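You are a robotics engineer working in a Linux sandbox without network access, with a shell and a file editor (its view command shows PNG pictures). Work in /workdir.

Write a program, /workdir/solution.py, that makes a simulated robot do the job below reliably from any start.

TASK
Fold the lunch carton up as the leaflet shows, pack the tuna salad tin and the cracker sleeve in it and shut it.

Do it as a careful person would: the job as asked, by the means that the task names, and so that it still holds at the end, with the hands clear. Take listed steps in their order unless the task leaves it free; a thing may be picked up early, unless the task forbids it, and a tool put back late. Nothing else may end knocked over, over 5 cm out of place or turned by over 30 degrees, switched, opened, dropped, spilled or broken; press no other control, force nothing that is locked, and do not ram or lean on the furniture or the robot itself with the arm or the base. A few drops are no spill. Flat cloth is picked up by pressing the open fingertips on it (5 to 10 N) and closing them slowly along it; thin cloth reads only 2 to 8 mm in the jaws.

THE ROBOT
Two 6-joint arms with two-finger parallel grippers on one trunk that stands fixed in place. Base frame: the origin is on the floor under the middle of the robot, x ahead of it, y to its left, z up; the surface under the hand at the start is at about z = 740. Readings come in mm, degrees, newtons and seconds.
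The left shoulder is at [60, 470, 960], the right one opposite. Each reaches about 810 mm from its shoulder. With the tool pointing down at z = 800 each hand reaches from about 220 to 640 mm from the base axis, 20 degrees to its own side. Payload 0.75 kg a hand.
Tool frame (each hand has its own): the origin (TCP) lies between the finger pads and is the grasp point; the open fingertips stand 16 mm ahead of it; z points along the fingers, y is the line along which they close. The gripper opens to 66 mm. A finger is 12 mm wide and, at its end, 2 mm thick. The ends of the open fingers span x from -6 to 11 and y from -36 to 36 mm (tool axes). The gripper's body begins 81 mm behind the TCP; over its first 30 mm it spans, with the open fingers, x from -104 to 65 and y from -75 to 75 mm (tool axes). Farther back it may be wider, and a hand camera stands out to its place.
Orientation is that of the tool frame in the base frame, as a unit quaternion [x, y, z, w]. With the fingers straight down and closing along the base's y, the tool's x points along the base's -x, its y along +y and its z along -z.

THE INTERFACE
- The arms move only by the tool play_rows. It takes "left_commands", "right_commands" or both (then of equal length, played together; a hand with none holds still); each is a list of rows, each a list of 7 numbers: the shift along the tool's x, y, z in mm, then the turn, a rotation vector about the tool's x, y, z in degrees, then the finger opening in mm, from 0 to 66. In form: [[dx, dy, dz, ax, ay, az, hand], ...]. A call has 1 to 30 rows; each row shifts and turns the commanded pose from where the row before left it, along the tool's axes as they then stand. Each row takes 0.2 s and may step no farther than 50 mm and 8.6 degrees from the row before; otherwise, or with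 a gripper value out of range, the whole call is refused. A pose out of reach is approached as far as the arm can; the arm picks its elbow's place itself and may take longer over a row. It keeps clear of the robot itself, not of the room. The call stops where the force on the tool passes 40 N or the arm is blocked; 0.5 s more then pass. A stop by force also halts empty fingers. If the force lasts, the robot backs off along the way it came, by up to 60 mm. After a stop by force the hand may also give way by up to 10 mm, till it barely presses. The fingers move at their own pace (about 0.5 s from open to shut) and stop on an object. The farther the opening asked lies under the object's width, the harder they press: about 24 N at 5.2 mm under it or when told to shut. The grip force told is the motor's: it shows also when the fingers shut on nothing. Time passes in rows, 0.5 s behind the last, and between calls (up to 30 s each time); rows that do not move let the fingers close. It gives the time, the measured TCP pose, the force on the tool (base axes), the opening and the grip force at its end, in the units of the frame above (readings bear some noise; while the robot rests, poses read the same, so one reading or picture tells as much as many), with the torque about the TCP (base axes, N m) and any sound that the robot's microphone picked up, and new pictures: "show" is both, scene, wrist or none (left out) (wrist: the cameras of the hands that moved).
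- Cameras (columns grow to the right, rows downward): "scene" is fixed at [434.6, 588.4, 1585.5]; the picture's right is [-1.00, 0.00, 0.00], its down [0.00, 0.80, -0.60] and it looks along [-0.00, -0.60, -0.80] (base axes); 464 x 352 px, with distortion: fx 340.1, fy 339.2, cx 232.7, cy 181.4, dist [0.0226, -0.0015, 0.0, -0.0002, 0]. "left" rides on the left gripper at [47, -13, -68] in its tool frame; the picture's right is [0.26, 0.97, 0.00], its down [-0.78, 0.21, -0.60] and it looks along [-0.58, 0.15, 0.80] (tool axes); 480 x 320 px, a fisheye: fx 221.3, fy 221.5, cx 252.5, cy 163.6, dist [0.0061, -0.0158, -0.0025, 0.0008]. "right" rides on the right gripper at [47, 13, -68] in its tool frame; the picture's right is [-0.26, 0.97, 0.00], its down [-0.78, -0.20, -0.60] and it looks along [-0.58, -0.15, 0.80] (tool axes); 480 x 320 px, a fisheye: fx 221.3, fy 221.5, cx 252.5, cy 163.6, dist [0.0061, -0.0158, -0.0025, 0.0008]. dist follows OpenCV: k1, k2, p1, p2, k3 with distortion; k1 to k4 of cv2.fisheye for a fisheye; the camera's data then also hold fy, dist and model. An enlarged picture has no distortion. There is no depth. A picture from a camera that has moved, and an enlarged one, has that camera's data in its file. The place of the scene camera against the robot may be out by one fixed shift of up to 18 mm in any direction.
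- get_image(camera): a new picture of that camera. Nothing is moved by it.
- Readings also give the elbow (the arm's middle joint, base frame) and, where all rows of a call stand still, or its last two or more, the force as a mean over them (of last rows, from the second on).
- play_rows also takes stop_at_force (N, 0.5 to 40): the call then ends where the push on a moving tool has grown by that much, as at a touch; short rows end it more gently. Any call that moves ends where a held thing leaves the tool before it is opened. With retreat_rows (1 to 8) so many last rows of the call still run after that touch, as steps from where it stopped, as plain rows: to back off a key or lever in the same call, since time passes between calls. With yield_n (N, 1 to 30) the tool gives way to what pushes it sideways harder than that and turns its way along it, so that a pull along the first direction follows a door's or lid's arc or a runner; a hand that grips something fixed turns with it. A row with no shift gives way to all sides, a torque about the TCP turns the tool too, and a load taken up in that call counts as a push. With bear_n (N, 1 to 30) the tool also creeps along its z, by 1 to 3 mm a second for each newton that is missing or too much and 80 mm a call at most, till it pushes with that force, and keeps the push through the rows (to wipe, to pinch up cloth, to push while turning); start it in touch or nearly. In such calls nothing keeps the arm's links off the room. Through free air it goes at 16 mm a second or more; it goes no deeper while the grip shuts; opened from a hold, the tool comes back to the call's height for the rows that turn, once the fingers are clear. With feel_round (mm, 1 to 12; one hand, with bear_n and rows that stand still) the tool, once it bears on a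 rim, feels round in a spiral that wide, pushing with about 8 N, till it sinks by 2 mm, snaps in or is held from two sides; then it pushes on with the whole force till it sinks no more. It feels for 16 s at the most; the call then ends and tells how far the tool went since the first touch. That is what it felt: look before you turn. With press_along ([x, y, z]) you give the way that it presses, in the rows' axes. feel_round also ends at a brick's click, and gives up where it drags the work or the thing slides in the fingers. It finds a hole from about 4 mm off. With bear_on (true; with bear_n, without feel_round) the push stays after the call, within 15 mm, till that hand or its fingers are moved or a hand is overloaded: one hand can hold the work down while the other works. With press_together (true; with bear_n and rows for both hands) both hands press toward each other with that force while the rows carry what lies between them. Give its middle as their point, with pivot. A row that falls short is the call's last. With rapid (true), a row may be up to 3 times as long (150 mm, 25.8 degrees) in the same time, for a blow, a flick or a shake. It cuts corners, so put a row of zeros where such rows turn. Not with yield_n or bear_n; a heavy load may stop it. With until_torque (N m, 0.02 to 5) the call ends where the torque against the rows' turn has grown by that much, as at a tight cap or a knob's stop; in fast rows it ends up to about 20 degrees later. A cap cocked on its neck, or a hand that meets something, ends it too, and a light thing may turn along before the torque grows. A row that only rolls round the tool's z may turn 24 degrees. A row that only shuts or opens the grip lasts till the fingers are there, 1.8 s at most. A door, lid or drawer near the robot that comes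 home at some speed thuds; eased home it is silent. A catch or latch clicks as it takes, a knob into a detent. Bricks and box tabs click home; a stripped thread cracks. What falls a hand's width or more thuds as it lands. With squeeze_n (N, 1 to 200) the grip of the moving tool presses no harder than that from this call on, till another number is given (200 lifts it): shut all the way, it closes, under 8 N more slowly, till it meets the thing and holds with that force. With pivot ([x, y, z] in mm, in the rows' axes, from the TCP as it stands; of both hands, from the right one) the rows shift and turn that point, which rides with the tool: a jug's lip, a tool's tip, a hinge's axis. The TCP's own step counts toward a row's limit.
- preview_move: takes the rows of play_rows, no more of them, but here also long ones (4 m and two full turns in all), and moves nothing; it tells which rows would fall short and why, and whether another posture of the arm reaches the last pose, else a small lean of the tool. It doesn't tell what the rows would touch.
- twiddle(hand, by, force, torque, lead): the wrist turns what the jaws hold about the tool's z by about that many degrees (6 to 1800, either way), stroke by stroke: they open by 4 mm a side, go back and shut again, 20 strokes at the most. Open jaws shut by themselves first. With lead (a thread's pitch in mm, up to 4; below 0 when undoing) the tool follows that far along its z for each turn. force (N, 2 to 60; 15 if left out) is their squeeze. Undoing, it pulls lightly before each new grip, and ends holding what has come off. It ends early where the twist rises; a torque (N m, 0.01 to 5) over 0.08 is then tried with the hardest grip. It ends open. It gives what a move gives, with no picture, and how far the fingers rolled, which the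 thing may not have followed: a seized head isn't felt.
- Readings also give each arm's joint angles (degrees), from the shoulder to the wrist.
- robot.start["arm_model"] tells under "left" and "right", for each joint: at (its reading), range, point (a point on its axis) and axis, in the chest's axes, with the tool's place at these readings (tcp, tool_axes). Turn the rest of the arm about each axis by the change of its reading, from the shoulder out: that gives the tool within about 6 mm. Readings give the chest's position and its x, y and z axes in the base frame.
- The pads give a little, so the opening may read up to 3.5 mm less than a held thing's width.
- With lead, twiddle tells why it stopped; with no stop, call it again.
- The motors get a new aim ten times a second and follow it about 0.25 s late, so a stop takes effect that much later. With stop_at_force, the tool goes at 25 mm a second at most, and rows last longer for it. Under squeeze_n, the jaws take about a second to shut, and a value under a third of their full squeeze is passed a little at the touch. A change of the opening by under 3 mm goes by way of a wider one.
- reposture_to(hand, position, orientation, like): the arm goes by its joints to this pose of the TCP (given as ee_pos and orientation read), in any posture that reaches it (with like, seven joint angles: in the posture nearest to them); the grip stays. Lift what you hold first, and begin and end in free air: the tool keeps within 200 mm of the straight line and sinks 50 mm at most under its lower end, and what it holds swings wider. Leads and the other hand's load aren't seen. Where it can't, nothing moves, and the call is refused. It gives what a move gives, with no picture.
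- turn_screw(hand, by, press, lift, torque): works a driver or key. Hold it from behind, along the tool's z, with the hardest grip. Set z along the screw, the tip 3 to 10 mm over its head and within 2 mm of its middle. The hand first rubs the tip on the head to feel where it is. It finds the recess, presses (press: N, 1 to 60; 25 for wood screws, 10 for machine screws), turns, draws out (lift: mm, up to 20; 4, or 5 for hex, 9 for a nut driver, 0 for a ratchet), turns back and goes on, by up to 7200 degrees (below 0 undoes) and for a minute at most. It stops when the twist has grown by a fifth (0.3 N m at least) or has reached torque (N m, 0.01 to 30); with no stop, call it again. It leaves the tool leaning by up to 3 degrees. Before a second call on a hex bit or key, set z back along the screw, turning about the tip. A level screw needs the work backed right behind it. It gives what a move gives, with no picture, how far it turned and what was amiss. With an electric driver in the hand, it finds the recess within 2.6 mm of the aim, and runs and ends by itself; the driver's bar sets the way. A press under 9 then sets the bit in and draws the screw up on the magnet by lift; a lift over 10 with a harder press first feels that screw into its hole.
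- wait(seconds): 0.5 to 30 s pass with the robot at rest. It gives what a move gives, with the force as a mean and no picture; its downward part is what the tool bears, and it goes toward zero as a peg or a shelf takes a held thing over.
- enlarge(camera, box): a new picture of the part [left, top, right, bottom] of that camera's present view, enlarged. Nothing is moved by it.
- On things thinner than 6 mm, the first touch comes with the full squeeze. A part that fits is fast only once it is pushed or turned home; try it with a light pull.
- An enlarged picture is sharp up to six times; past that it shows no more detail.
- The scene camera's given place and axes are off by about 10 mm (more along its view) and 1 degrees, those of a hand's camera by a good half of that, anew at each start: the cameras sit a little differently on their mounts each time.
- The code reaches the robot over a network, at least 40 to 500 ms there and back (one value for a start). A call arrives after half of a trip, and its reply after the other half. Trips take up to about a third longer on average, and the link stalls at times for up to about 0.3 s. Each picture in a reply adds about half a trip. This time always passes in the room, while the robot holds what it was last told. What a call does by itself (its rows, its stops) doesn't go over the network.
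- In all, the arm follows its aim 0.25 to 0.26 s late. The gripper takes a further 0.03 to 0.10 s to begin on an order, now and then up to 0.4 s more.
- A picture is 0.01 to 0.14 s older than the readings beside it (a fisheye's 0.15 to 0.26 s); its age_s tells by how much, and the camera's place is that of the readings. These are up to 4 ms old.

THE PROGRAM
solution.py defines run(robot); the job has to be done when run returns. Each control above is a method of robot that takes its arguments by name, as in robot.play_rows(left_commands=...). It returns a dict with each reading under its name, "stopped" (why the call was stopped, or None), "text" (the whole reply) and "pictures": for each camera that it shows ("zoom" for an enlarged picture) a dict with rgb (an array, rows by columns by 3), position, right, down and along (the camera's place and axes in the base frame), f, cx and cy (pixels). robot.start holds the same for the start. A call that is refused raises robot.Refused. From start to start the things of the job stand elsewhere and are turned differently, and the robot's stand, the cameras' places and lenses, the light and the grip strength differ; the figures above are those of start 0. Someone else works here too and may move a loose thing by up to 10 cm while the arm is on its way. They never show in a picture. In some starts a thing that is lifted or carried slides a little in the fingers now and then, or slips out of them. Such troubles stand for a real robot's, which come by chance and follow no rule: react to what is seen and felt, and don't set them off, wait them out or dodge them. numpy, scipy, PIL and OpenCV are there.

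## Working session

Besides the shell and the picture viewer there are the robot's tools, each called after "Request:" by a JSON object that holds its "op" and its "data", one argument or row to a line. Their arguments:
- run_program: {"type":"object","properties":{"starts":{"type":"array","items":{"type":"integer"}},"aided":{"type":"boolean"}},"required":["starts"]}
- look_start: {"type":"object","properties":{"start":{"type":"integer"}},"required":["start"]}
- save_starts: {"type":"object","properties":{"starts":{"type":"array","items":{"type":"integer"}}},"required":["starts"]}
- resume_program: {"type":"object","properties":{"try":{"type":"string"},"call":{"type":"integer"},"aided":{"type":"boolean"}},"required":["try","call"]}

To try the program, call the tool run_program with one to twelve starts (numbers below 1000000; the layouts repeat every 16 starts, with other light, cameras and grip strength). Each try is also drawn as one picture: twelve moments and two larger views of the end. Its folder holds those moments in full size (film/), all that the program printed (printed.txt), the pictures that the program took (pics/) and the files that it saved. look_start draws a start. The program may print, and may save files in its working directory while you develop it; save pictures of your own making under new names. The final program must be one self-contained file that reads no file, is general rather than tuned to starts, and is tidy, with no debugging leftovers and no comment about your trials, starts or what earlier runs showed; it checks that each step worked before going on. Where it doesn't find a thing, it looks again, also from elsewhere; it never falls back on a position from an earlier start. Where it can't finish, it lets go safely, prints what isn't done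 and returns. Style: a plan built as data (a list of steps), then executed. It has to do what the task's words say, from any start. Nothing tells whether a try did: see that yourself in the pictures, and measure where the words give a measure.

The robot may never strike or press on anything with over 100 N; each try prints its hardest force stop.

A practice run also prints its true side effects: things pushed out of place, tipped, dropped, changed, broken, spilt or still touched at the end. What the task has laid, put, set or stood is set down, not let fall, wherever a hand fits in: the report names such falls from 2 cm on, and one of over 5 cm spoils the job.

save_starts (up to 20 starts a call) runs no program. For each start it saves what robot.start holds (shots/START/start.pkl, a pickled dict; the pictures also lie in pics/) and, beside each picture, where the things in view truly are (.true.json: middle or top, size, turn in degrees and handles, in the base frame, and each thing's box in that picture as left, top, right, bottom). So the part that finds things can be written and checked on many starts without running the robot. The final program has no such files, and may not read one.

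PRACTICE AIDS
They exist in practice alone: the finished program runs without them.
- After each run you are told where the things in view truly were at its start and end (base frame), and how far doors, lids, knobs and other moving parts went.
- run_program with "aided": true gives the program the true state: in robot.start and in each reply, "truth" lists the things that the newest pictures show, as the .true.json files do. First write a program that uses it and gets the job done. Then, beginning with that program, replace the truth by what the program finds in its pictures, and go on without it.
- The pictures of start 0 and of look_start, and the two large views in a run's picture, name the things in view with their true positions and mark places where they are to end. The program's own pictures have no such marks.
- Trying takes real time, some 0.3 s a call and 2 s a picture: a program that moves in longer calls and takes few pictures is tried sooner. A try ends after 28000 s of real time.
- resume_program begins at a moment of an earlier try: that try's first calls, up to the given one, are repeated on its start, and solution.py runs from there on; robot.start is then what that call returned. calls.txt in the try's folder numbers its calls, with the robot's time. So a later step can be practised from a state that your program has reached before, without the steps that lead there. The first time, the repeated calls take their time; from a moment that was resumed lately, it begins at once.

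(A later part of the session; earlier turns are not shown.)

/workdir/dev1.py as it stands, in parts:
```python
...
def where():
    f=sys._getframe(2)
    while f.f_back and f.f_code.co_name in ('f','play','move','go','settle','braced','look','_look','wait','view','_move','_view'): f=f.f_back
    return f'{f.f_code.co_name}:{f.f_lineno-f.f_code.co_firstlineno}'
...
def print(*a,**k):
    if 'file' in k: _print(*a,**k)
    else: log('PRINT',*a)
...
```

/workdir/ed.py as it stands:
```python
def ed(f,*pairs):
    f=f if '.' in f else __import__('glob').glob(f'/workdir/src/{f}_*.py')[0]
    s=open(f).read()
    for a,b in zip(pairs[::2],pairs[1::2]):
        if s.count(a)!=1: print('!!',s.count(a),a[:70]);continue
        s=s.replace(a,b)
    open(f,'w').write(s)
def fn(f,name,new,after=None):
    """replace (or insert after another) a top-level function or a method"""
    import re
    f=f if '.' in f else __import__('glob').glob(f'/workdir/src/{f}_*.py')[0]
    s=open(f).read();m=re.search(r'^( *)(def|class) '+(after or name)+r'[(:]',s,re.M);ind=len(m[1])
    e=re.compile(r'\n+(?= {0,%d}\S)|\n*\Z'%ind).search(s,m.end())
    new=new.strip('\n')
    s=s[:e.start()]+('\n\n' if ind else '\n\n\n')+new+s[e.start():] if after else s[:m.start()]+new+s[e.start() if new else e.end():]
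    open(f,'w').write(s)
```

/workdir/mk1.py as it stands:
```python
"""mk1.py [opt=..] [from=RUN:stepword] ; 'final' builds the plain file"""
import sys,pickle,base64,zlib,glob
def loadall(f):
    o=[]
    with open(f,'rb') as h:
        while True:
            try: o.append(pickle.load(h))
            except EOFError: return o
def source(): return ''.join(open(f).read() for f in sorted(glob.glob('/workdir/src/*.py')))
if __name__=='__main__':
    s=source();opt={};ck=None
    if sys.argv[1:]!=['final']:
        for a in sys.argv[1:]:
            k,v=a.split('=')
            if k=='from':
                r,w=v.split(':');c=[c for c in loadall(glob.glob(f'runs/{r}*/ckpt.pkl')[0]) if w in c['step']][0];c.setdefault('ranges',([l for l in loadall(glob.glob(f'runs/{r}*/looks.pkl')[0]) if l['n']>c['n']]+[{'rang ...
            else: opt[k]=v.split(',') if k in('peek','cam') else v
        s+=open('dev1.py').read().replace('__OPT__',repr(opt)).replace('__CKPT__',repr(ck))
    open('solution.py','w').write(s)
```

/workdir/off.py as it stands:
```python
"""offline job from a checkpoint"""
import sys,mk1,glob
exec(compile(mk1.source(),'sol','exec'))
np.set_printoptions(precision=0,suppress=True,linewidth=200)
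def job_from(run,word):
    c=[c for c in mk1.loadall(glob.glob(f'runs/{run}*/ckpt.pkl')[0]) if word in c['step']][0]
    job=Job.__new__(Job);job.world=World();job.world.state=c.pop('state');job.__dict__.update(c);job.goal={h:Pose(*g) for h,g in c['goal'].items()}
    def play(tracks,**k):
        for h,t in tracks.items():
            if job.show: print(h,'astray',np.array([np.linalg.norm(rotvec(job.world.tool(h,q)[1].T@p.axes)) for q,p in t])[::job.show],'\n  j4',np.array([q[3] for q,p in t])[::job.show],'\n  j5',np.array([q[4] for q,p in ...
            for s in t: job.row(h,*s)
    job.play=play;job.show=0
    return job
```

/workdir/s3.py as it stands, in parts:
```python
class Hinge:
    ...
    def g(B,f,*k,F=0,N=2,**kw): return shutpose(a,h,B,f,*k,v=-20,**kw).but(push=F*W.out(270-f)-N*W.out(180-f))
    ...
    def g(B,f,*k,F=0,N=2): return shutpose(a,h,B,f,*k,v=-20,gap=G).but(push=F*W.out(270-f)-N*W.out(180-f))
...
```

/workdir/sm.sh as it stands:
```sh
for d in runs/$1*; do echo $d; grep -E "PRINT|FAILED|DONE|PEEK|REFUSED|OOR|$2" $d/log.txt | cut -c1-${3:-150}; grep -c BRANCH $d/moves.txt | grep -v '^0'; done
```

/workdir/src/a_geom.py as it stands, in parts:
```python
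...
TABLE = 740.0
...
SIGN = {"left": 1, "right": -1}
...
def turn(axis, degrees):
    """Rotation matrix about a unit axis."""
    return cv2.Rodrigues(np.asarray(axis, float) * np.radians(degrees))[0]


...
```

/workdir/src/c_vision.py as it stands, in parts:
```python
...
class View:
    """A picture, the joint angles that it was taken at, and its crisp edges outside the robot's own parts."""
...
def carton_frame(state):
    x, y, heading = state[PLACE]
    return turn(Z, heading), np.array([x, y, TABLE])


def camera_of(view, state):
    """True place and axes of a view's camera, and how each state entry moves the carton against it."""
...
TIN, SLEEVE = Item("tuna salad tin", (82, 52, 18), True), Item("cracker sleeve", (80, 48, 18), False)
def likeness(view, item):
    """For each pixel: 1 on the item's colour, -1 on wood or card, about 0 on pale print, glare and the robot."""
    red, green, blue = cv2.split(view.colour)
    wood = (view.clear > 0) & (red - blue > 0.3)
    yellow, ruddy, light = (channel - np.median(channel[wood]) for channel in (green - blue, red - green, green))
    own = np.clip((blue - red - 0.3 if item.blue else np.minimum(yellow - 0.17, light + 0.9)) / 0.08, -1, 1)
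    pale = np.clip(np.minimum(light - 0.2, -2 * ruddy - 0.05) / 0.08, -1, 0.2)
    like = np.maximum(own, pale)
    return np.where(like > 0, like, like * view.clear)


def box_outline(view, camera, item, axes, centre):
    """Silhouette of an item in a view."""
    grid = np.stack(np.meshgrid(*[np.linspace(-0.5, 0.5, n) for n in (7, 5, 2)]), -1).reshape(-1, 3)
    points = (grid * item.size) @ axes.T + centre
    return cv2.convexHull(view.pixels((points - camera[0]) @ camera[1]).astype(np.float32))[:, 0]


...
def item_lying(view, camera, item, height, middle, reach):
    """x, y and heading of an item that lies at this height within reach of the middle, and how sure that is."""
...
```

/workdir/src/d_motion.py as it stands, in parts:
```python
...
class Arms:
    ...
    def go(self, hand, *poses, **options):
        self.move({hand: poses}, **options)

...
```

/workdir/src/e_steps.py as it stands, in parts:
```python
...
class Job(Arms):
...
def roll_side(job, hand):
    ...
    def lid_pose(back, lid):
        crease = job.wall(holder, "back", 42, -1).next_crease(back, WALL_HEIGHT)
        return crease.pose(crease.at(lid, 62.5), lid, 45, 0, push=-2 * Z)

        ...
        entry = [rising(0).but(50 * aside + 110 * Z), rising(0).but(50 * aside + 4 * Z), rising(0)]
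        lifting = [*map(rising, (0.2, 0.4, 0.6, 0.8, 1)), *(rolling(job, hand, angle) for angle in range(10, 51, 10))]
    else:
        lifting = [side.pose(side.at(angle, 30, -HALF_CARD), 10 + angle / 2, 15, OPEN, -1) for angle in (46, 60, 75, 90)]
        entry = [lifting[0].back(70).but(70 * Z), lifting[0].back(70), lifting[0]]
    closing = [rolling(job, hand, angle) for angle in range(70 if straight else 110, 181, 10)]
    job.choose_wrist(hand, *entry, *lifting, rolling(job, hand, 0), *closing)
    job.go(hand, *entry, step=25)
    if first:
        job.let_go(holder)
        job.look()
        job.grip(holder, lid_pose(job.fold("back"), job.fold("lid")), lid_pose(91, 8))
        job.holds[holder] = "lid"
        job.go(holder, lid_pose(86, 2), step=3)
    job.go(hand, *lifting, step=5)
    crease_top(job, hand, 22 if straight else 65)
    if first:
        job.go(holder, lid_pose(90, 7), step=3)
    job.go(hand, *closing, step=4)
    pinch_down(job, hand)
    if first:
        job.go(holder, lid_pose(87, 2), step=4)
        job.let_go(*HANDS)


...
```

```bash
cd /workdir && cat runs/090_*/log.txt | cut -c1-160;  awk '/roll_side:37|pinch/' runs/090_*/moves.txt | head -6| cut -c1-130
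```

```text
STEP roll the right inner wall in 264 0
  LOOK 273 [405.5   1.9  -8.1] err [ 0.4 -1.5 -0.3] ag 0.61 tilt 0 F=88 B=75(nan) lbe=75(70) rbe=62(72) ro=44 
   TEXT 287 roll_side:37 ['stopped in row 29 (right hand): the held thing left the tool; the comm']
   PEEK 291 roll_side:37 [407.2   2.7  -8.6] 0 B=91.3 L=5.7 rfe=89.4 rbe=89.5 ro=89.7 rt=70.1 ri=107.2
   PEEK 293 pinch_down:3 [404.7   1.1  -8.7] 0 ro=89.8 rt=70.3 ri=107.6
   PEEK 295 pinch_down:4 [404.7   0.4  -8. ] 1 ro=90.3 rt=66.6 ri=113.4
   PEEK 297 pinch_down:5 [405.7   1.2  -7.5] 0 ro=90.2 rt=67.4 ri=112.5
   PEEK 299 pinch_down:6 [403.1   0.3  -8.2] 0 ro=90.2 rt=69.7 ri=108.9
   PEEK 301 pinch_down:7 [402.7   0.5  -8.1] 0 ro=89.7 rt=70.1 ri=106.5
   PEEK 303 pinch_down:8 [403.2   1.5  -8.4] 0 ro=89.7 rt=69.7 ri=106.8
   PEEK 305 pinch_down:10 [403.8   1.6  -8.1] 0 ro=89.7 rt=69.7 ri=106.7
  LOOK 315 [404.2   1.4  -8.1] err [ 0.3 -0.2  0.1] ag 0.64 tilt 0 F=89(nan) B=91(nan) lbe=76(70) rbe=81(89) ro=89 rt=86(70) ri=96(106) 
STEP latch the right tab 315 587.5
290 roll_side:37 r at [  2.6 -78.2  19. ] miss [2.4 3.  3.5] F [-0.  -0.4  1.2] g 15.4 
292 pinch_down:3 r at [ -1.6 -82.1  22.8] miss [-1.6  0.7 -2.7] F [ 4.   9.6 -4.6] g 15.4 
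294 pinch_down:4 r at [ -0.7 -82.7  24.5] miss [-0.7  0.2 -1.1] F [ 2.6  6.7 -0.4] g 9.2 
296 pinch_down:5 r at [  2.4 -82.1  10.5] miss [2.4 0.7 4.9] F [-1.  -2.5  5.8] g 11.1 
298 pinch_down:6 r at [ -1.2 -82.4   7.3] miss [-1.2  0.4  0.8] F [-1.2  1.   0.7] g 13.2 
300 pinch_down:7 r at [ -1.6 -83.8   6.6] miss [-1.6 -1.  -1. ] F [-0.1 -0.3 -2. ] g 24.0 
```

```bash
cd /workdir && python3 - <<'E'
from ed import *
ed('e','''    if first:
        job.go(holder, lid_pose(90, 7), step=3)
''','','''        job.go(holder, lid_pose(87, 2), step=4)
''','',"lid_pose(91, 8))","lid_pose(86, 2))")
E
python3 mk1.py once=1 until=place peek=pinch_down:4,pinch_down:5,pinch_down:7 "from=088_start5:roll the right"
```

```text
resume 088_start5 264 roll the right inner wall in
```

Request:
{"op": "resume_program", "data": {
  "try": "088_start5",
  "call": 264,
  "aided": true
}}

```text
start 5: the program ran to its end; ended at 759 s after 134 calls; force stops 0; side effects: lunch carton front is still touched; picture: runs/091_start5/film.png
truly, at the start (base frame, mm): lunch carton middle [360.0, -26.0, 741.0], turned -74.0 degrees; tuna salad tin middle [408.0, 353.0, 749.0], turned -119.0 degrees; lunch carton inside top [364.0, -25.0, 743.0], turned -74.0 degrees; cracker sleeve middle [294.0, -309.0, 749.0], turned -97.0 degrees; lunch carton right wall top middle [402.0, -170.0, 741.0], turned to -0.0 degrees (shut 90.0, open 0.0); lunch carton right inner wall middle [412.0, -202.0, 741.0], turned to -0.0 degrees (shut 90.0, open 0.0); lunch carton right outer wall middle [393.0, -136.0, 741.0], turned to -0.0 degrees (shut 90.0, open 0.0); lunch carton right front ear middle [313.0, -145.0, 741.0], turned to -0.0 degrees (shut 90.0, open 0.0); lunch carton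 left back ear middle [408.0, 94.0, 741.0], turned to 0.0 degrees (shut 90.0, open 0.0); lunch carton left inner wall middle [309.0, 151.0, 741.0], turned to -0.0 degrees (shut 90.0, open 0.0); lunch carton left lid wing middle [487.0, 110.0, 741.0], turned to 0.0 degrees (shut 90.0, open 0.0); lunch carton right back ear middle [465.0, -101.0, 741.0], turned to 0.0 degrees (shut 90.0, open 0.0); lunch carton left wall top middle [319.0, 118.0, 741.0], turned to -0.0 degrees (shut 90.0, open 0.0); lunch carton left outer wall middle [328.0, 85.0, 741.0], turned to -0.0 degrees (shut 90.0, open 0.0); lunch carton front wall middle [284.0, -48.0, 741.0], turned to 0.0 degrees (shut 90.0, open 0.0); lunch carton back wall middle [438.0, -3.0, 741.0], turned to -0.0 degrees (shut 90.0, open 0.0)
truly, at the end (base frame, mm): lunch carton middle [404.0, 12.0, 742.0], turned -82.0 degrees; tuna salad tin middle [408.0, 353.0, 749.0], turned -119.0 degrees; lunch carton inside top [408.0, 12.0, 743.0], turned -82.0 degrees; cracker sleeve middle [294.0, -309.0, 749.0], turned -97.0 degrees; lunch carton right front ear middle [388.0, -72.0, 772.0], turned to 89.4 degrees (shut 90.0, open 0.0); lunch carton front wall middle [355.0, 5.0, 773.0], turned to 88.2 degrees (shut 90.0, open 0.0); lunch carton right wall top middle [416.0, -68.0, 804.0], turned to 90.6 degrees (shut 90.0, open 0.0); lunch carton right inner wall middle [415.0, -64.0, 774.0], turned to 88.7 degrees (shut 90.0, open 0.0); lunch carton right outer wall middle [416.0, -71.0, 773.0], turned to 89.5 degrees (shut 90.0, open 0.0); lunch carton right back ear middle [447.0, -63.0, 774.0], turned to 89.4 degrees (shut 90.0, open 0.0); lunch carton back wall middle [456.0, 19.0, 773.0], turned to 83.5 degrees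 (shut 90.0, open 0.0); lunch carton left lid wing middle [451.0, 115.0, 851.0], turned to 0.1 degrees (shut 90.0, open 0.0); lunch carton lid middle [465.0, 21.0, 851.0], turned to 0.6 degrees (shut 90.0, open 0.0); lunch carton left inner wall middle [393.0, 87.0, 774.0], turned to 88.5 degrees (shut 90.0, open 0.0); lunch carton left wall top middle [393.0, 91.0, 805.0], turned to 90.8 degrees (shut 90.0, open 0.0); lunch carton right lid wing middle [478.0, -73.0, 851.0], turned to 0.2 degrees (shut 90.0, open 0.0)
truly, parts that move: lunch carton right wall top turns from 90 (shut) to 0 (open) degrees: -0 at the start, -0 to 98.3 on the way, 90.6 at the end; lunch carton right inner wall turns from 90 (shut) to 0 (open) degrees: -0 at the start, -0 to 112.8 on the way, 88.7 at the end; lunch carton right outer wall turns from 90 (shut) to 0 (open) degrees: -0 at the start, -0 to 90.5 on the way, 89.5 at the end; lunch carton right front ear turns from 90 (shut) to 0 (open) degrees: -0 at the start, -0 to 93.2 on the way, 89.4 at the end; lunch carton left back ear turns from 90 (shut) to 0 (open) degrees: 0 at the start, 0 to 90.6 on the way, 89.5 at the end; lunch carton left inner wall turns from 90 (shut) to 0 (open) degrees: -0 at the start, -0 to 111.7 on the way, 88.5 at the end; lunch carton left lid wing turns from 90 (shut) to 0 (open) degrees: 0 at the start, 0 to 0.1 on the way, 0.1 at the end; lunch carton right back ear turns from 90 (shut) to 0 (open) degrees: 0 at the start, 0 to 90.3 on the way, 89.4 at the end
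```

```bash
cd /workdir && cat runs/091_*/log.txt | cut -c1-140
```

```text
STEP roll the right inner wall in 264 0
  LOOK 273 [406.2   2.3  -8.1] err [ 0.4 -1.1 -0. ] ag 0.61 tilt 0 F=89 B=75(nan) lbe=75(70) ro=45(43) 
   TEXT 286 roll_side:35 ['stopped in row 28 (right hand): the held thing left the tool; the comm']
   PEEK 292 pinch_down:4 [404.6   1.1  -8.6] 1 B=86.3 rfe=89.9 rbe=89.9 ro=90.4 rt=67.1 ri=112.8
   TEXT 293 pinch_down:5 ['heard: click']
   PEEK 294 pinch_down:5 [406.2   1.8  -7.7] 0 ro=90.4 rt=80.0 ri=100.3
   PEEK 297 pinch_down:7 [404.7   1.6  -8.1] 0 ro=89.6 rt=80.4 ri=98.9
  LOOK 308 [405.9   1.3  -8.5] err [-0.1 -0.3 -0.1] ag 0.56 tilt 0 F=88(nan) B=87(nan) lbe=75(70) ro=92(90) rt=76(80) ri=111(99) 
STEP latch the right tab 308 582.9
  LOOK 317 [400.3  13.    0.3] err [ 0.4 -0.4  0.2] ag 0.64 tilt 1 F=88 B=88 rbe=80(89) rt=93(80) 
  LOOK 329 [399.8  14.1   0.4] err [ 0.8 -0.3  0.1] ag 0.68 tilt 0 F=87 B=87 rt=90(94) ri=90(86) 
STEP raise the left side wall 329 619.3
  LOOK 337 [398.1  13.1   0.6] err [ 0.2 -1.1  0.5] ag 0.66 tilt 0 F=88(nan) B=87(nan) lbe=76(70) 
  LOOK 349 [403.7  14.1   7.7] err [0.5 1.3 0. ] ag 0.54 tilt 0 F=89 B=87 lbe=78(70) 
  LOOK 349 [403.6  14.1   7.7] err [0.5 1.3 0. ] ag 0.54 tilt 0 F=89 B=87 lbe=78(70) WIDE
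  LOOK 361 [405.9  14.7   8.4] err [0.7 0.4 0.2] ag 0.49 tilt 0 F=88 B=83 lo=31(nan) 
  LOOK 361 [405.8  15.    8.3] err [0.6 0.6 0.1] ag 0.49 tilt 0 F=88 B=83 lfe=87(94) lo=40(nan) WIDE
STEP roll the left inner wall in 361 676.9
   TEXT 368 roll_side:35 ['stopped in row 28 (left hand): the held thing left the tool; the comma']
   PEEK 374 pinch_down:4 [406.2  13.5   8.6] 1 lfe=89.9 lbe=89.9 lo=90.4 lt=68.3 li=111.7 ro=89.5 rt=90.7 ri=88.7
   TEXT 375 pinch_down:5 ['heard: click']
   PEEK 376 pinch_down:5 [406.8  13.3   8.3] 0 lo=90.3 lt=80.7 li=99.6 ro=89.5 rt=90.7 ri=88.7
   PEEK 379 pinch_down:7 [406.2  13.6   8.6] 0 lo=89.6 lt=79.5 li=99.7 ro=89.5 rt=90.7 ri=88.7
  LOOK 386 [406.4  14.8   8.4] err [ 0.2  1.2 -0.2] ag 0.54 tilt 0 F=88 B=83 lo=91(nan) lt=71(80) li=88(100) 
  LOOK 386 [406.3  14.8   8.3] err [ 0.1  1.2 -0.3] ag 0.58 tilt 0 F=87 B=83 lfe=114(89) lo=91(nan) lt=84(80) li=65(100) WIDE
STEP latch the left tab 386 730.8
  LOOK 398 [406.3  14.5   8.3] err [0.2 1.1 0.1] ag 0.54 tilt 0 F=88 B=83 lt=90 li=90 
  LOOK 398 [406.4  14.5   8.3] err [0.2 1.1 0.1] ag 0.54 tilt 0 F=88 B=83 WIDE
STEP place the tray 398 759.0
```

```bash
cd /workdir; cat > t23.py <<'E'
from off import *
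ims=[]
for r in sys.argv[1:]:
  for v in mk1.loadall(glob.glob(f'runs/{r}*/views.pkl')[0]):
    if 'pack' not in v['step'] or 'sight' not in v['where']: continue
    view=View(*v['view']);st=v['state'];cam=camera_of(view,st);ax,o=carton_frame(st)
    if np.linalg.norm(cam[0][:2]-o[:2])>90: continue
    item=TIN if 'tin' in v['step'] else SLEEVE
    p,s=item_lying(view,cam,item,TABLE+2.9,o,50);print(r,v['n'],item.name,p,round(s,2))
    im=v['view'][1]['rgb'].copy();cv2.polylines(im,[box_outline(view,cam,item,turn(Z,p[2]),[*p[:2],752]).astype(np.int32)],1,(255,0,0))
    ims.append(np.hstack([im,np.repeat((likeness(view,item)*127+128).astype(np.uint8)[...,None],3,2)]))
cv2.imwrite('v/m.png',np.vstack(ims[:2])[...,::-1])
E
python3 t23.py 088_start12
```

```text
088_start12 442 tuna salad tin [355. -15.  -3.] 0.67
088_start12 485 cracker sleeve [354.  41.   2.] 0.23
088_start12 501 cracker sleeve [354.  29.  -4.] 0.36
088_start12 543 cracker sleeve [354.  29.  -6.] 0.36
088_start12 585 cracker sleeve [354.  39.   7.] 0.27
```

View /workdir/v/m.png

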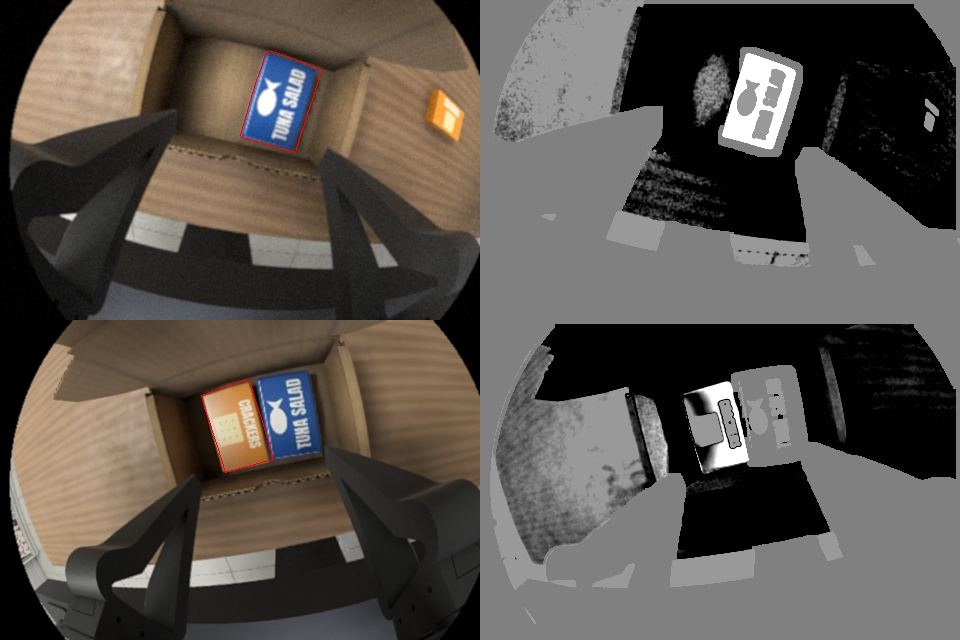

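```bash
cd /workdir && cat > t24.py <<'E'
from off import *
import off
old=off.likeness
def new(view, item):
    red, green, blue = cv2.split(view.colour)
    wood = (view.clear > 0) & (red - blue > 0.3)
    yellow, ruddy, light = (channel - np.median(channel[wood]) for channel in (green - blue, red - green, green))
    orange = np.minimum(yellow - 0.17 + 0.5 * np.clip(light + ruddy - 0.15, 0, 0.45), light + 0.9)
    own = np.clip((blue - red - 0.3 if item.blue else orange) / 0.08, -1, 1)
    pale = np.clip(np.minimum(light - 0.2, -2 * ruddy - 0.05) / 0.08, -1, 0.2)
    like = np.maximum(own, pale)
    return np.where(like > 0, like, like * view.clear)
res={}
for f in sorted(glob.glob('runs/0[789]*/views.pkl')):
  for v in mk1.loadall(f):
    if 'sight' not in v['where']: continue
    view=View(*v['view']);st=v['state'];cam=camera_of(view,st);ax,o=carton_frame(st);g=v['gauge']
    tray=np.linalg.norm(cam[0][:2]-o[:2])<90 and 'pack' in v['step']
    for item in (TIN,SLEEVE):
        t=v['T'].get(item.name);c=complex(*t['centre'][:2])*g[0]+g[1] if t else 9999
        near=cam[0][2]<900 and not tray
        mid,reach=(o,50) if tray else (cam[0][:2],60) if near else ((400,290*SIGN[view.camera]),230)
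        there=abs(c-complex(*mid[:2]))<reach+20
        for k,fn in (('old',old),('new',new)):
            off.likeness=fn;p,s=item_lying(view,cam,item,TABLE+2.9*tray,mid,reach)
            res.setdefault((item.name[:4],'tray' if tray else 'near' if near else 'far',there,k),[]).append((s,abs(complex(*p[:2])-c)))
for k in sorted(res):
    a=np.array(res[k]);print(*k,len(a),np.sort(a[:,0]*100)[:5] if k[2] else np.sort(a[:,0]*100)[-4:],np.round(a[:,1].max(),1) if k[2] else '')
E
python3 t24.py | grep -v "tuna.*new"
```

```text
crac far False new 99 [14. 16. 17. 17.] 
crac far False old 99 [14. 16. 17. 17.] 
crac far True new 65 [14. 15. 15. 24. 25.] 143.4
crac far True old 65 [14. 15. 15. 22. 23.] 143.4
crac near False new 4 [-3.  3.  4.  4.] 
crac near False old 4 [-3.  3.  4.  4.] 
crac near True new 4 [69. 74. 76. 87.] 2.3
crac near True old 4 [68. 71. 72. 73.] 2.0
crac tray False new 4 [6. 6. 6. 6.] 
crac tray False old 4 [6. 6. 6. 8.] 
crac tray True new 7 [64. 66. 66. 69. 69.] 2.0
crac tray True old 7 [23. 27. 36. 36. 57.] 14.6
tuna far False old 89 [19. 20. 20. 20.] 
tuna far True old 75 [ 9. 10. 10. 10. 10.] 268.5
tuna near False old 4 [-28.  -1.   1.   6.] 
tuna near True old 4 [53. 55. 58. 62.] 2.6
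tuna tray True old 11 [61. 61. 64. 65. 66.] 4.6
```

```bash
cd /workdir && python3 - <<'E'
from ed import *
ed('c','''    own = np.clip((blue - red - 0.3 if item.blue else np.minimum(yellow - 0.17, light + 0.9)) / 0.08, -1, 1)
''','''    glare = np.clip(light + ruddy - 0.15, 0, 0.45)
    orange = np.minimum(yellow - 0.17 + glare / 2, light + 0.9)
    own = np.clip((blue - red - 0.3 if item.blue else orange) / 0.08, -1, 1)
''')
E
python3 mk1.py
```

```text
(no output)
```

Request:
{"op": "run_program", "data": {
  "starts": [3,6,10],
  "aided": true
}}

```text
start 3: the program ran to its end; ended at 1133 s after 608 calls; force stops 0; side effects: none; picture: runs/092_start3/film.png
truly, at the start (base frame, mm): lunch carton middle [340.0, 69.0, 741.0], turned -68.0 degrees; tuna salad tin middle [415.0, 351.0, 749.0], turned -63.0 degrees; lunch carton inside top [343.0, 70.0, 743.0], turned -68.0 degrees; cracker sleeve middle [293.0, -229.0, 749.0], turned -82.0 degrees; lunch carton left lid wing middle [451.0, 216.0, 741.0], turned to 0.0 degrees (shut 90.0, open 0.0); lunch carton left back ear middle [375.0, 192.0, 741.0], turned to 0.0 degrees (shut 90.0, open 0.0); lunch carton left inner wall middle [270.0, 239.0, 741.0], turned to -0.0 degrees (shut 90.0, open 0.0); lunch carton left wall top middle [283.0, 207.0, 741.0], turned to -0.0 degrees (shut 90.0, open 0.0); lunch carton left outer wall middle [296.0, 175.0, 741.0], turned to -0.0 degrees (shut 90.0, open 0.0); lunch carton lid middle [487.0, 129.0, 741.0], turned to -0.0 degrees (shut 90.0, open 0.0); lunch carton back wall middle [414.0, 99.0, 741.0], turned to -0.0 degrees (shut 90.0, open 0.0); lunch carton right front ear middle [305.0, -55.0, 741.0], turned to -0.0 degrees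 (shut 90.0, open 0.0); lunch carton tuck flap middle [557.0, 157.0, 741.0], turned to -0.0 degrees (shut 90.0, open 0.0); lunch carton front wall middle [265.0, 38.0, 741.0], turned to 0.0 degrees (shut 90.0, open 0.0); lunch carton right outer wall middle [383.0, -38.0, 741.0], turned to -0.0 degrees (shut 90.0, open 0.0); lunch carton right wall top middle [396.0, -70.0, 741.0], turned to -0.0 degrees (shut 90.0, open 0.0)
truly, at the end (base frame, mm): lunch carton middle [346.0, 13.0, 741.0], turned -91.0 degrees; tuna salad tin middle [350.0, -17.0, 752.0], turned -2.0 degrees; lunch carton inside top [350.0, 13.0, 743.0], turned -91.0 degrees; cracker sleeve middle [349.0, 35.0, 752.0], turned 178.0 degrees; lunch carton right wall top middle [346.0, -67.0, 804.0], turned to 94.4 degrees (shut 90.0, open 0.0); lunch carton left wall top middle [347.0, 93.0, 804.0], turned to 93.9 degrees (shut 90.0, open 0.0); lunch carton right lid wing middle [348.0, -58.0, 779.0], turned to 92.4 degrees (shut 90.0, open 0.0); lunch carton right outer wall middle [346.0, -70.0, 773.0], turned to 89.6 degrees (shut 90.0, open 0.0); lunch carton left lid wing middle [349.0, 84.0, 779.0], turned to 92.2 degrees (shut 90.0, open 0.0); lunch carton left outer wall middle [347.0, 97.0, 773.0], turned to 89.6 degrees (shut 90.0, open 0.0); lunch carton right inner wall middle [346.0, -63.0, 773.0], turned to 84.9 degrees (shut 90.0, open 0.0); lunch carton right front ear middle [315.0, -66.0, 773.0], turned to 89.7 degrees (shut 90.0, open 0.0); lunch carton left inner wall middle [347.0, 90.0, 773.0], turned to 85.4 degrees (shut 90.0, open 0.0); lunch carton left front ear middle [317.0, 94.0, 773.0], turned to 89.4 degrees (shut 90.0, open 0.0); lunch carton right back ear middle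 [373.0, -67.0, 771.0], turned to 89.4 degrees (shut 90.0, open 0.0); lunch carton left back ear middle [374.0, 93.0, 771.0], turned to 89.4 degrees (shut 90.0, open 0.0)
truly, parts that move: lunch carton left lid wing turns from 90 (shut) to 0 (open) degrees: 0 at the start, -0.5 to 172 on the way, 92.2 at the end; lunch carton left back ear turns from 90 (shut) to 0 (open) degrees: 0 at the start, -12.3 to 136.8 on the way, 89.4 at the end; lunch carton left inner wall turns from 90 (shut) to 0 (open) degrees: -0 at the start, -0.1 to 108.9 on the way, 85.4 at the end; lunch carton left wall top turns from 90 (shut) to 0 (open) degrees: -0 at the start, -0 to 94.9 on the way, 93.9 at the end; lunch carton left outer wall turns from 90 (shut) to 0 (open) degrees: -0 at the start, -0.1 to 90.5 on the way, 89.6 at the end; lunch carton lid turns from 90 (shut) to 0 (open) degrees: -0 at the start, -4.8 to 91.6 on the way, 91.6 at the end; lunch carton back wall turns from 90 (shut) to 0 (open) degrees: -0 at the start, -0 to 142.2 on the way, 91.2 at the end; lunch carton right front ear turns from 90 (shut) to 0 (open) degrees: -0 at the start, -25.8 to 172 on the way, 89.7 at the end

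start 6: the program ran to its end; ended at 1106 s after 625 calls; force stops 0; side effects: none; picture: runs/092_start6/film.png
truly, at the start (base frame, mm): lunch carton middle [334.0, 72.0, 741.0], turned -71.0 degrees; tuna salad tin middle [368.0, 303.0, 749.0], turned -104.0 degrees; lunch carton inside top [338.0, 73.0, 743.0], turned -71.0 degrees; cracker sleeve middle [385.0, -301.0, 749.0], turned -97.0 degrees; lunch carton right wall top middle [384.0, -69.0, 741.0], turned to -0.0 degrees (shut 90.0, open 0.0); lunch carton right inner wall middle [395.0, -101.0, 741.0], turned to -0.0 degrees (shut 90.0, open 0.0); lunch carton right front ear middle [293.0, -50.0, 741.0], turned to -0.0 degrees (shut 90.0, open 0.0); lunch carton right outer wall middle [372.0, -36.0, 741.0], turned to -0.0 degrees (shut 90.0, open 0.0); lunch carton right back ear middle [442.0, 3.0, 741.0], turned to 0.0 degrees (shut 90.0, open 0.0); lunch carton front wall middle [258.0, 45.0, 741.0], turned to 0.0 degrees (shut 90.0, open 0.0); lunch carton left outer wall middle [295.0, 180.0, 741.0], turned to -0.0 degrees (shut 90.0, open 0.0); lunch carton left wall top middle [284.0, 213.0, 741.0], turned to -0.0 degrees (shut 90.0, open 0.0); lunch carton left back ear middle [375.0, 194.0, 741.0], turned to 0.0 degrees (shut 90.0, open 0.0); lunch carton back wall middle [410.0, 99.0, 741.0], turned to -0.0 degrees (shut 90.0, open 0.0); lunch carton left front ear middle [226.0, 141.0, 741.0], turned to -0.0 degrees (shut 90.0, open 0.0); lunch carton left inner wall middle [273.0, 245.0, 741.0], turned to -0.0 degrees (shut 90.0, open 0.0)
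truly, at the end (base frame, mm): lunch carton middle [344.0, 22.0, 741.0], turned -90.0 degrees; tuna salad tin middle [344.0, -7.0, 752.0], turned -1.0 degrees; cracker sleeve middle [344.0, 48.0, 752.0], turned -180.0 degrees; lunch carton right wall top middle [344.0, -59.0, 804.0], turned to 94.4 degrees (shut 90.0, open 0.0); lunch carton left wall top middle [345.0, 102.0, 804.0], turned to 93.6 degrees (shut 90.0, open 0.0); lunch carton right lid wing middle [346.0, -50.0, 779.0], turned to 91.9 degrees (shut 90.0, open 0.0); lunch carton right outer wall middle [344.0, -62.0, 773.0], turned to 89.6 degrees (shut 90.0, open 0.0); lunch carton right inner wall middle [344.0, -55.0, 773.0], turned to 84.9 degrees (shut 90.0, open 0.0); lunch carton left lid wing middle [346.0, 93.0, 779.0], turned to 92.3 degrees (shut 90.0, open 0.0); lunch carton right front ear middle [314.0, -58.0, 773.0], turned to 89.7 degrees (shut 90.0, open 0.0); lunch carton left outer wall middle [345.0, 105.0, 773.0], turned to 89.6 degrees (shut 90.0, open 0.0); lunch carton left inner wall middle [345.0, 98.0, 773.0], turned to 85.7 degrees (shut 90.0, open 0.0); lunch carton right back ear middle [371.0, -59.0, 771.0], turned to 89.4 degrees (shut 90.0, open 0.0); lunch carton lid middle [345.0, 22.0, 802.0], turned to 91.6 degrees (shut 90.0, open 0.0); lunch carton tuck flap middle [298.0, 22.0, 772.0], turned to 87.9 degrees (shut 90.0, open 0.0); lunch carton front wall middle [293.0, 22.0, 773.0], turned to 85.2 degrees (shut 90.0, open 0.0)
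truly, parts that move: lunch carton right wall top turns from 90 (shut) to 0 (open) degrees: -0 at the start, -0 to 95.3 on the way, 94.4 at the end; lunch carton right inner wall turns from 90 (shut) to 0 (open) degrees: -0 at the start, -0.1 to 113.2 on the way, 84.9 at the end; lunch carton right front ear turns from 90 (shut) to 0 (open) degrees: -0 at the start, -25.1 to 172 on the way, 89.7 at the end; lunch carton right outer wall turns from 90 (shut) to 0 (open) degrees: -0 at the start, -0.2 to 90.5 on the way, 89.6 at the end; lunch carton right back ear turns from 90 (shut) to 0 (open) degrees: 0 at the start, -13 to 138 on the way, 89.4 at the end; lunch carton front wall turns from 90 (shut) to 0 (open) degrees: 0 at the start, 0 to 145.5 on the way, 85.2 at the end; lunch carton left outer wall turns from 90 (shut) to 0 (open) degrees: -0 at the start, -0.1 to 90.6 on the way, 89.6 at the end; lunch carton left wall top turns from 90 (shut) to 0 (open) degrees: -0 at the start, -0 to 94.4 on the way, 93.6 at the end

start 10: the program ran to its end; ended at 1125 s after 616 calls; force stops 0; side effects: none; picture: runs/092_start10/film.png
truly, at the start (base frame, mm): lunch carton middle [356.0, 26.0, 741.0], turned -64.0 degrees; tuna salad tin middle [414.0, 329.0, 749.0], turned -94.0 degrees; lunch carton inside top [360.0, 28.0, 743.0], turned -64.0 degrees; cracker sleeve middle [376.0, -317.0, 749.0], turned -121.0 degrees; lunch carton right front ear middle [331.0, -100.0, 741.0], turned to -0.0 degrees (shut 90.0, open 0.0); lunch carton right outer wall middle [408.0, -77.0, 741.0], turned to -0.0 degrees (shut 90.0, open 0.0); lunch carton right wall top middle [423.0, -108.0, 741.0], turned to -0.0 degrees (shut 90.0,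 open 0.0); lunch carton right inner wall middle [438.0, -139.0, 741.0], turned to -0.0 degrees (shut 90.0, open 0.0); lunch carton front wall middle [285.0, -10.0, 741.0], turned to 0.0 degrees (shut 90.0, open 0.0); lunch carton left back ear middle [382.0, 152.0, 741.0], turned to 0.0 degrees (shut 90.0, open 0.0); lunch carton left inner wall middle [275.0, 191.0, 741.0], turned to -0.0 degrees (shut 90.0, open 0.0); lunch carton left wall top middle [290.0, 160.0, 741.0], turned to -0.0 degrees (shut 90.0, open 0.0); lunch carton left outer wall middle [305.0, 129.0, 741.0], turned to -0.0 degrees (shut 90.0, open 0.0); lunch carton left lid wing middle [457.0, 182.0, 741.0], turned to 0.0 degrees (shut 90.0, open 0.0); lunch carton right back ear middle [472.0, -30.0, 741.0], turned to 0.0 degrees (shut 90.0, open 0.0); lunch carton back wall middle [429.0, 62.0, 741.0], turned to -0.0 degrees (shut 90.0, open 0.0)
truly, at the end (base frame, mm): lunch carton middle [344.0, 20.0, 741.0], turned -91.0 degrees; tuna salad tin middle [345.0, -13.0, 752.0], turned -3.0 degrees; lunch carton inside top [348.0, 20.0, 743.0], turned -91.0 degrees; cracker sleeve middle [347.0, 45.0, 752.0], turned 179.0 degrees; lunch carton right wall top middle [342.0, -60.0, 804.0], turned to 94.8 degrees (shut 90.0, open 0.0); lunch carton left wall top middle [346.0, 100.0, 804.0], turned to 94.2 degrees (shut 90.0, open 0.0); lunch carton right lid wing middle [343.0, -51.0, 781.0], turned to 92.3 degrees (shut 90.0, open 0.0); lunch carton right outer wall middle [342.0, -64.0, 773.0], turned to 89.6 degrees (shut 90.0, open 0.0); lunch carton right inner wall middle [343.0, -56.0, 773.0], turned to 84.6 degrees (shut 90.0, open 0.0); lunch carton left lid wing middle [347.0, 91.0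, 781.0], turned to 92.1 degrees (shut 90.0, open 0.0); lunch carton right front ear middle [313.0, -59.0, 773.0], turned to 89.4 degrees (shut 90.0, open 0.0); lunch carton right back ear middle [369.0, -61.0, 771.0], turned to 89.4 degrees (shut 90.0, open 0.0); lunch carton left outer wall middle [346.0, 103.0, 773.0], turned to 89.6 degrees (shut 90.0, open 0.0); lunch carton left inner wall middle [346.0, 96.0, 773.0], turned to 85.2 degrees (shut 90.0, open 0.0); lunch carton left front ear middle [317.0, 101.0, 773.0], turned to 89.4 degrees (shut 90.0, open 0.0); lunch carton left back ear middle [373.0, 99.0, 771.0], turned to 89.4 degrees (shut 90.0, open 0.0)
truly, parts that move: lunch carton right front ear turns from 90 (shut) to 0 (open) degrees: -0 at the start, -27.1 to 172 on the way, 89.4 at the end; lunch carton right outer wall turns from 90 (shut) to 0 (open) degrees: -0 at the start, -0.4 to 90.5 on the way, 89.6 at the end; lunch carton right wall top turns from 90 (shut) to 0 (open) degrees: -0 at the start, -0 to 96.6 on the way, 94.8 at the end; lunch carton right inner wall turns from 90 (shut) to 0 (open) degrees: -0 at the start, -0.1 to 113.8 on the way, 84.6 at the end; lunch carton front wall turns from 90 (shut) to 0 (open) degrees: 0 at the start, 0 to 146.1 on the way, 87 at the end; lunch carton left back ear turns from 90 (shut) to 0 (open) degrees: 0 at the start, -13.1 to 136.5 on the way, 89.4 at the end; lunch carton left inner wall turns from 90 (shut) to 0 (open) degrees: -0 at the start, -0 to 103.8 on the way, 85.2 at the end; lunch carton left wall top turns from 90 (shut) to 0 (open) degrees: -0 at the start, -0 to 94.4 on the way, 94.2 at the end
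```

```bash
cd /workdir && sh sm.sh 092 zzzz
```

```text
runs/092_start10
DONE 616 1125.2
runs/092_start3
DONE 608 1133.1
runs/092_start6
PRINT Trying to pack the cracker sleeve: the cracker sleeve slipped out of the fingers
DONE 625 1105.6
```

```bash
cd /workdir && cp -r src src_092 && wc -l src/*.py && cat mk1.py && cat sm.sh && ls runs | tail -8
```

```text
   98 src/a_geom.py
  130 src/b_carton.py
  345 src/c_vision.py
  210 src/d_motion.py
  743 src/e_steps.py
 1526 total
"""mk1.py [opt=..] [from=RUN:stepword] ; 'final' builds the plain file"""
import sys,pickle,base64,zlib,glob
def loadall(f):
    o=[]
    with open(f,'rb') as h:
        while True:
            try: o.append(pickle.load(h))
            except EOFError: return o
def source(): return ''.join(open(f).read() for f in sorted(glob.glob('/workdir/src/*.py')))
if __name__=='__main__':
    s=source();opt={};ck=None
    if sys.argv[1:]!=['final']:
        for a in sys.argv[1:]:
            k,v=a.split('=')
            if k=='from':
                r,w=v.split(':');c=[c for c in loadall(glob.glob(f'runs/{r}*/ckpt.pkl')[0]) if w in c['step']][0];c.setdefault('ranges',([l for l in loadall(glob.glob(f'runs/{r}*/looks.pkl')[0]) if l['n']>c['n']]+[{'ranges':0}])[0]['ranges']);print('resume',r,c['n'],c['step']);ck=base64.b64encode(zlib.compress(pickle.dumps(c)))
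            else: opt[k]=v.split(',') if k in('peek','cam') else v
        s+=open('dev1.py').read().replace('__OPT__',repr(opt)).replace('__CKPT__',repr(ck))
    open('solution.py','w').write(s)
for d in runs/$1*; do echo $d; grep -E "PRINT|FAILED|DONE|PEEK|REFUSED|OOR|$2" $d/log.txt | cut -c1-${3:-150}; grep -c BRANCH $d/moves.txt | grep -v '^0'; done
088_start2
088_start5
089_start5
090_start5
091_start5
092_start10
092_start3
092_start6
```

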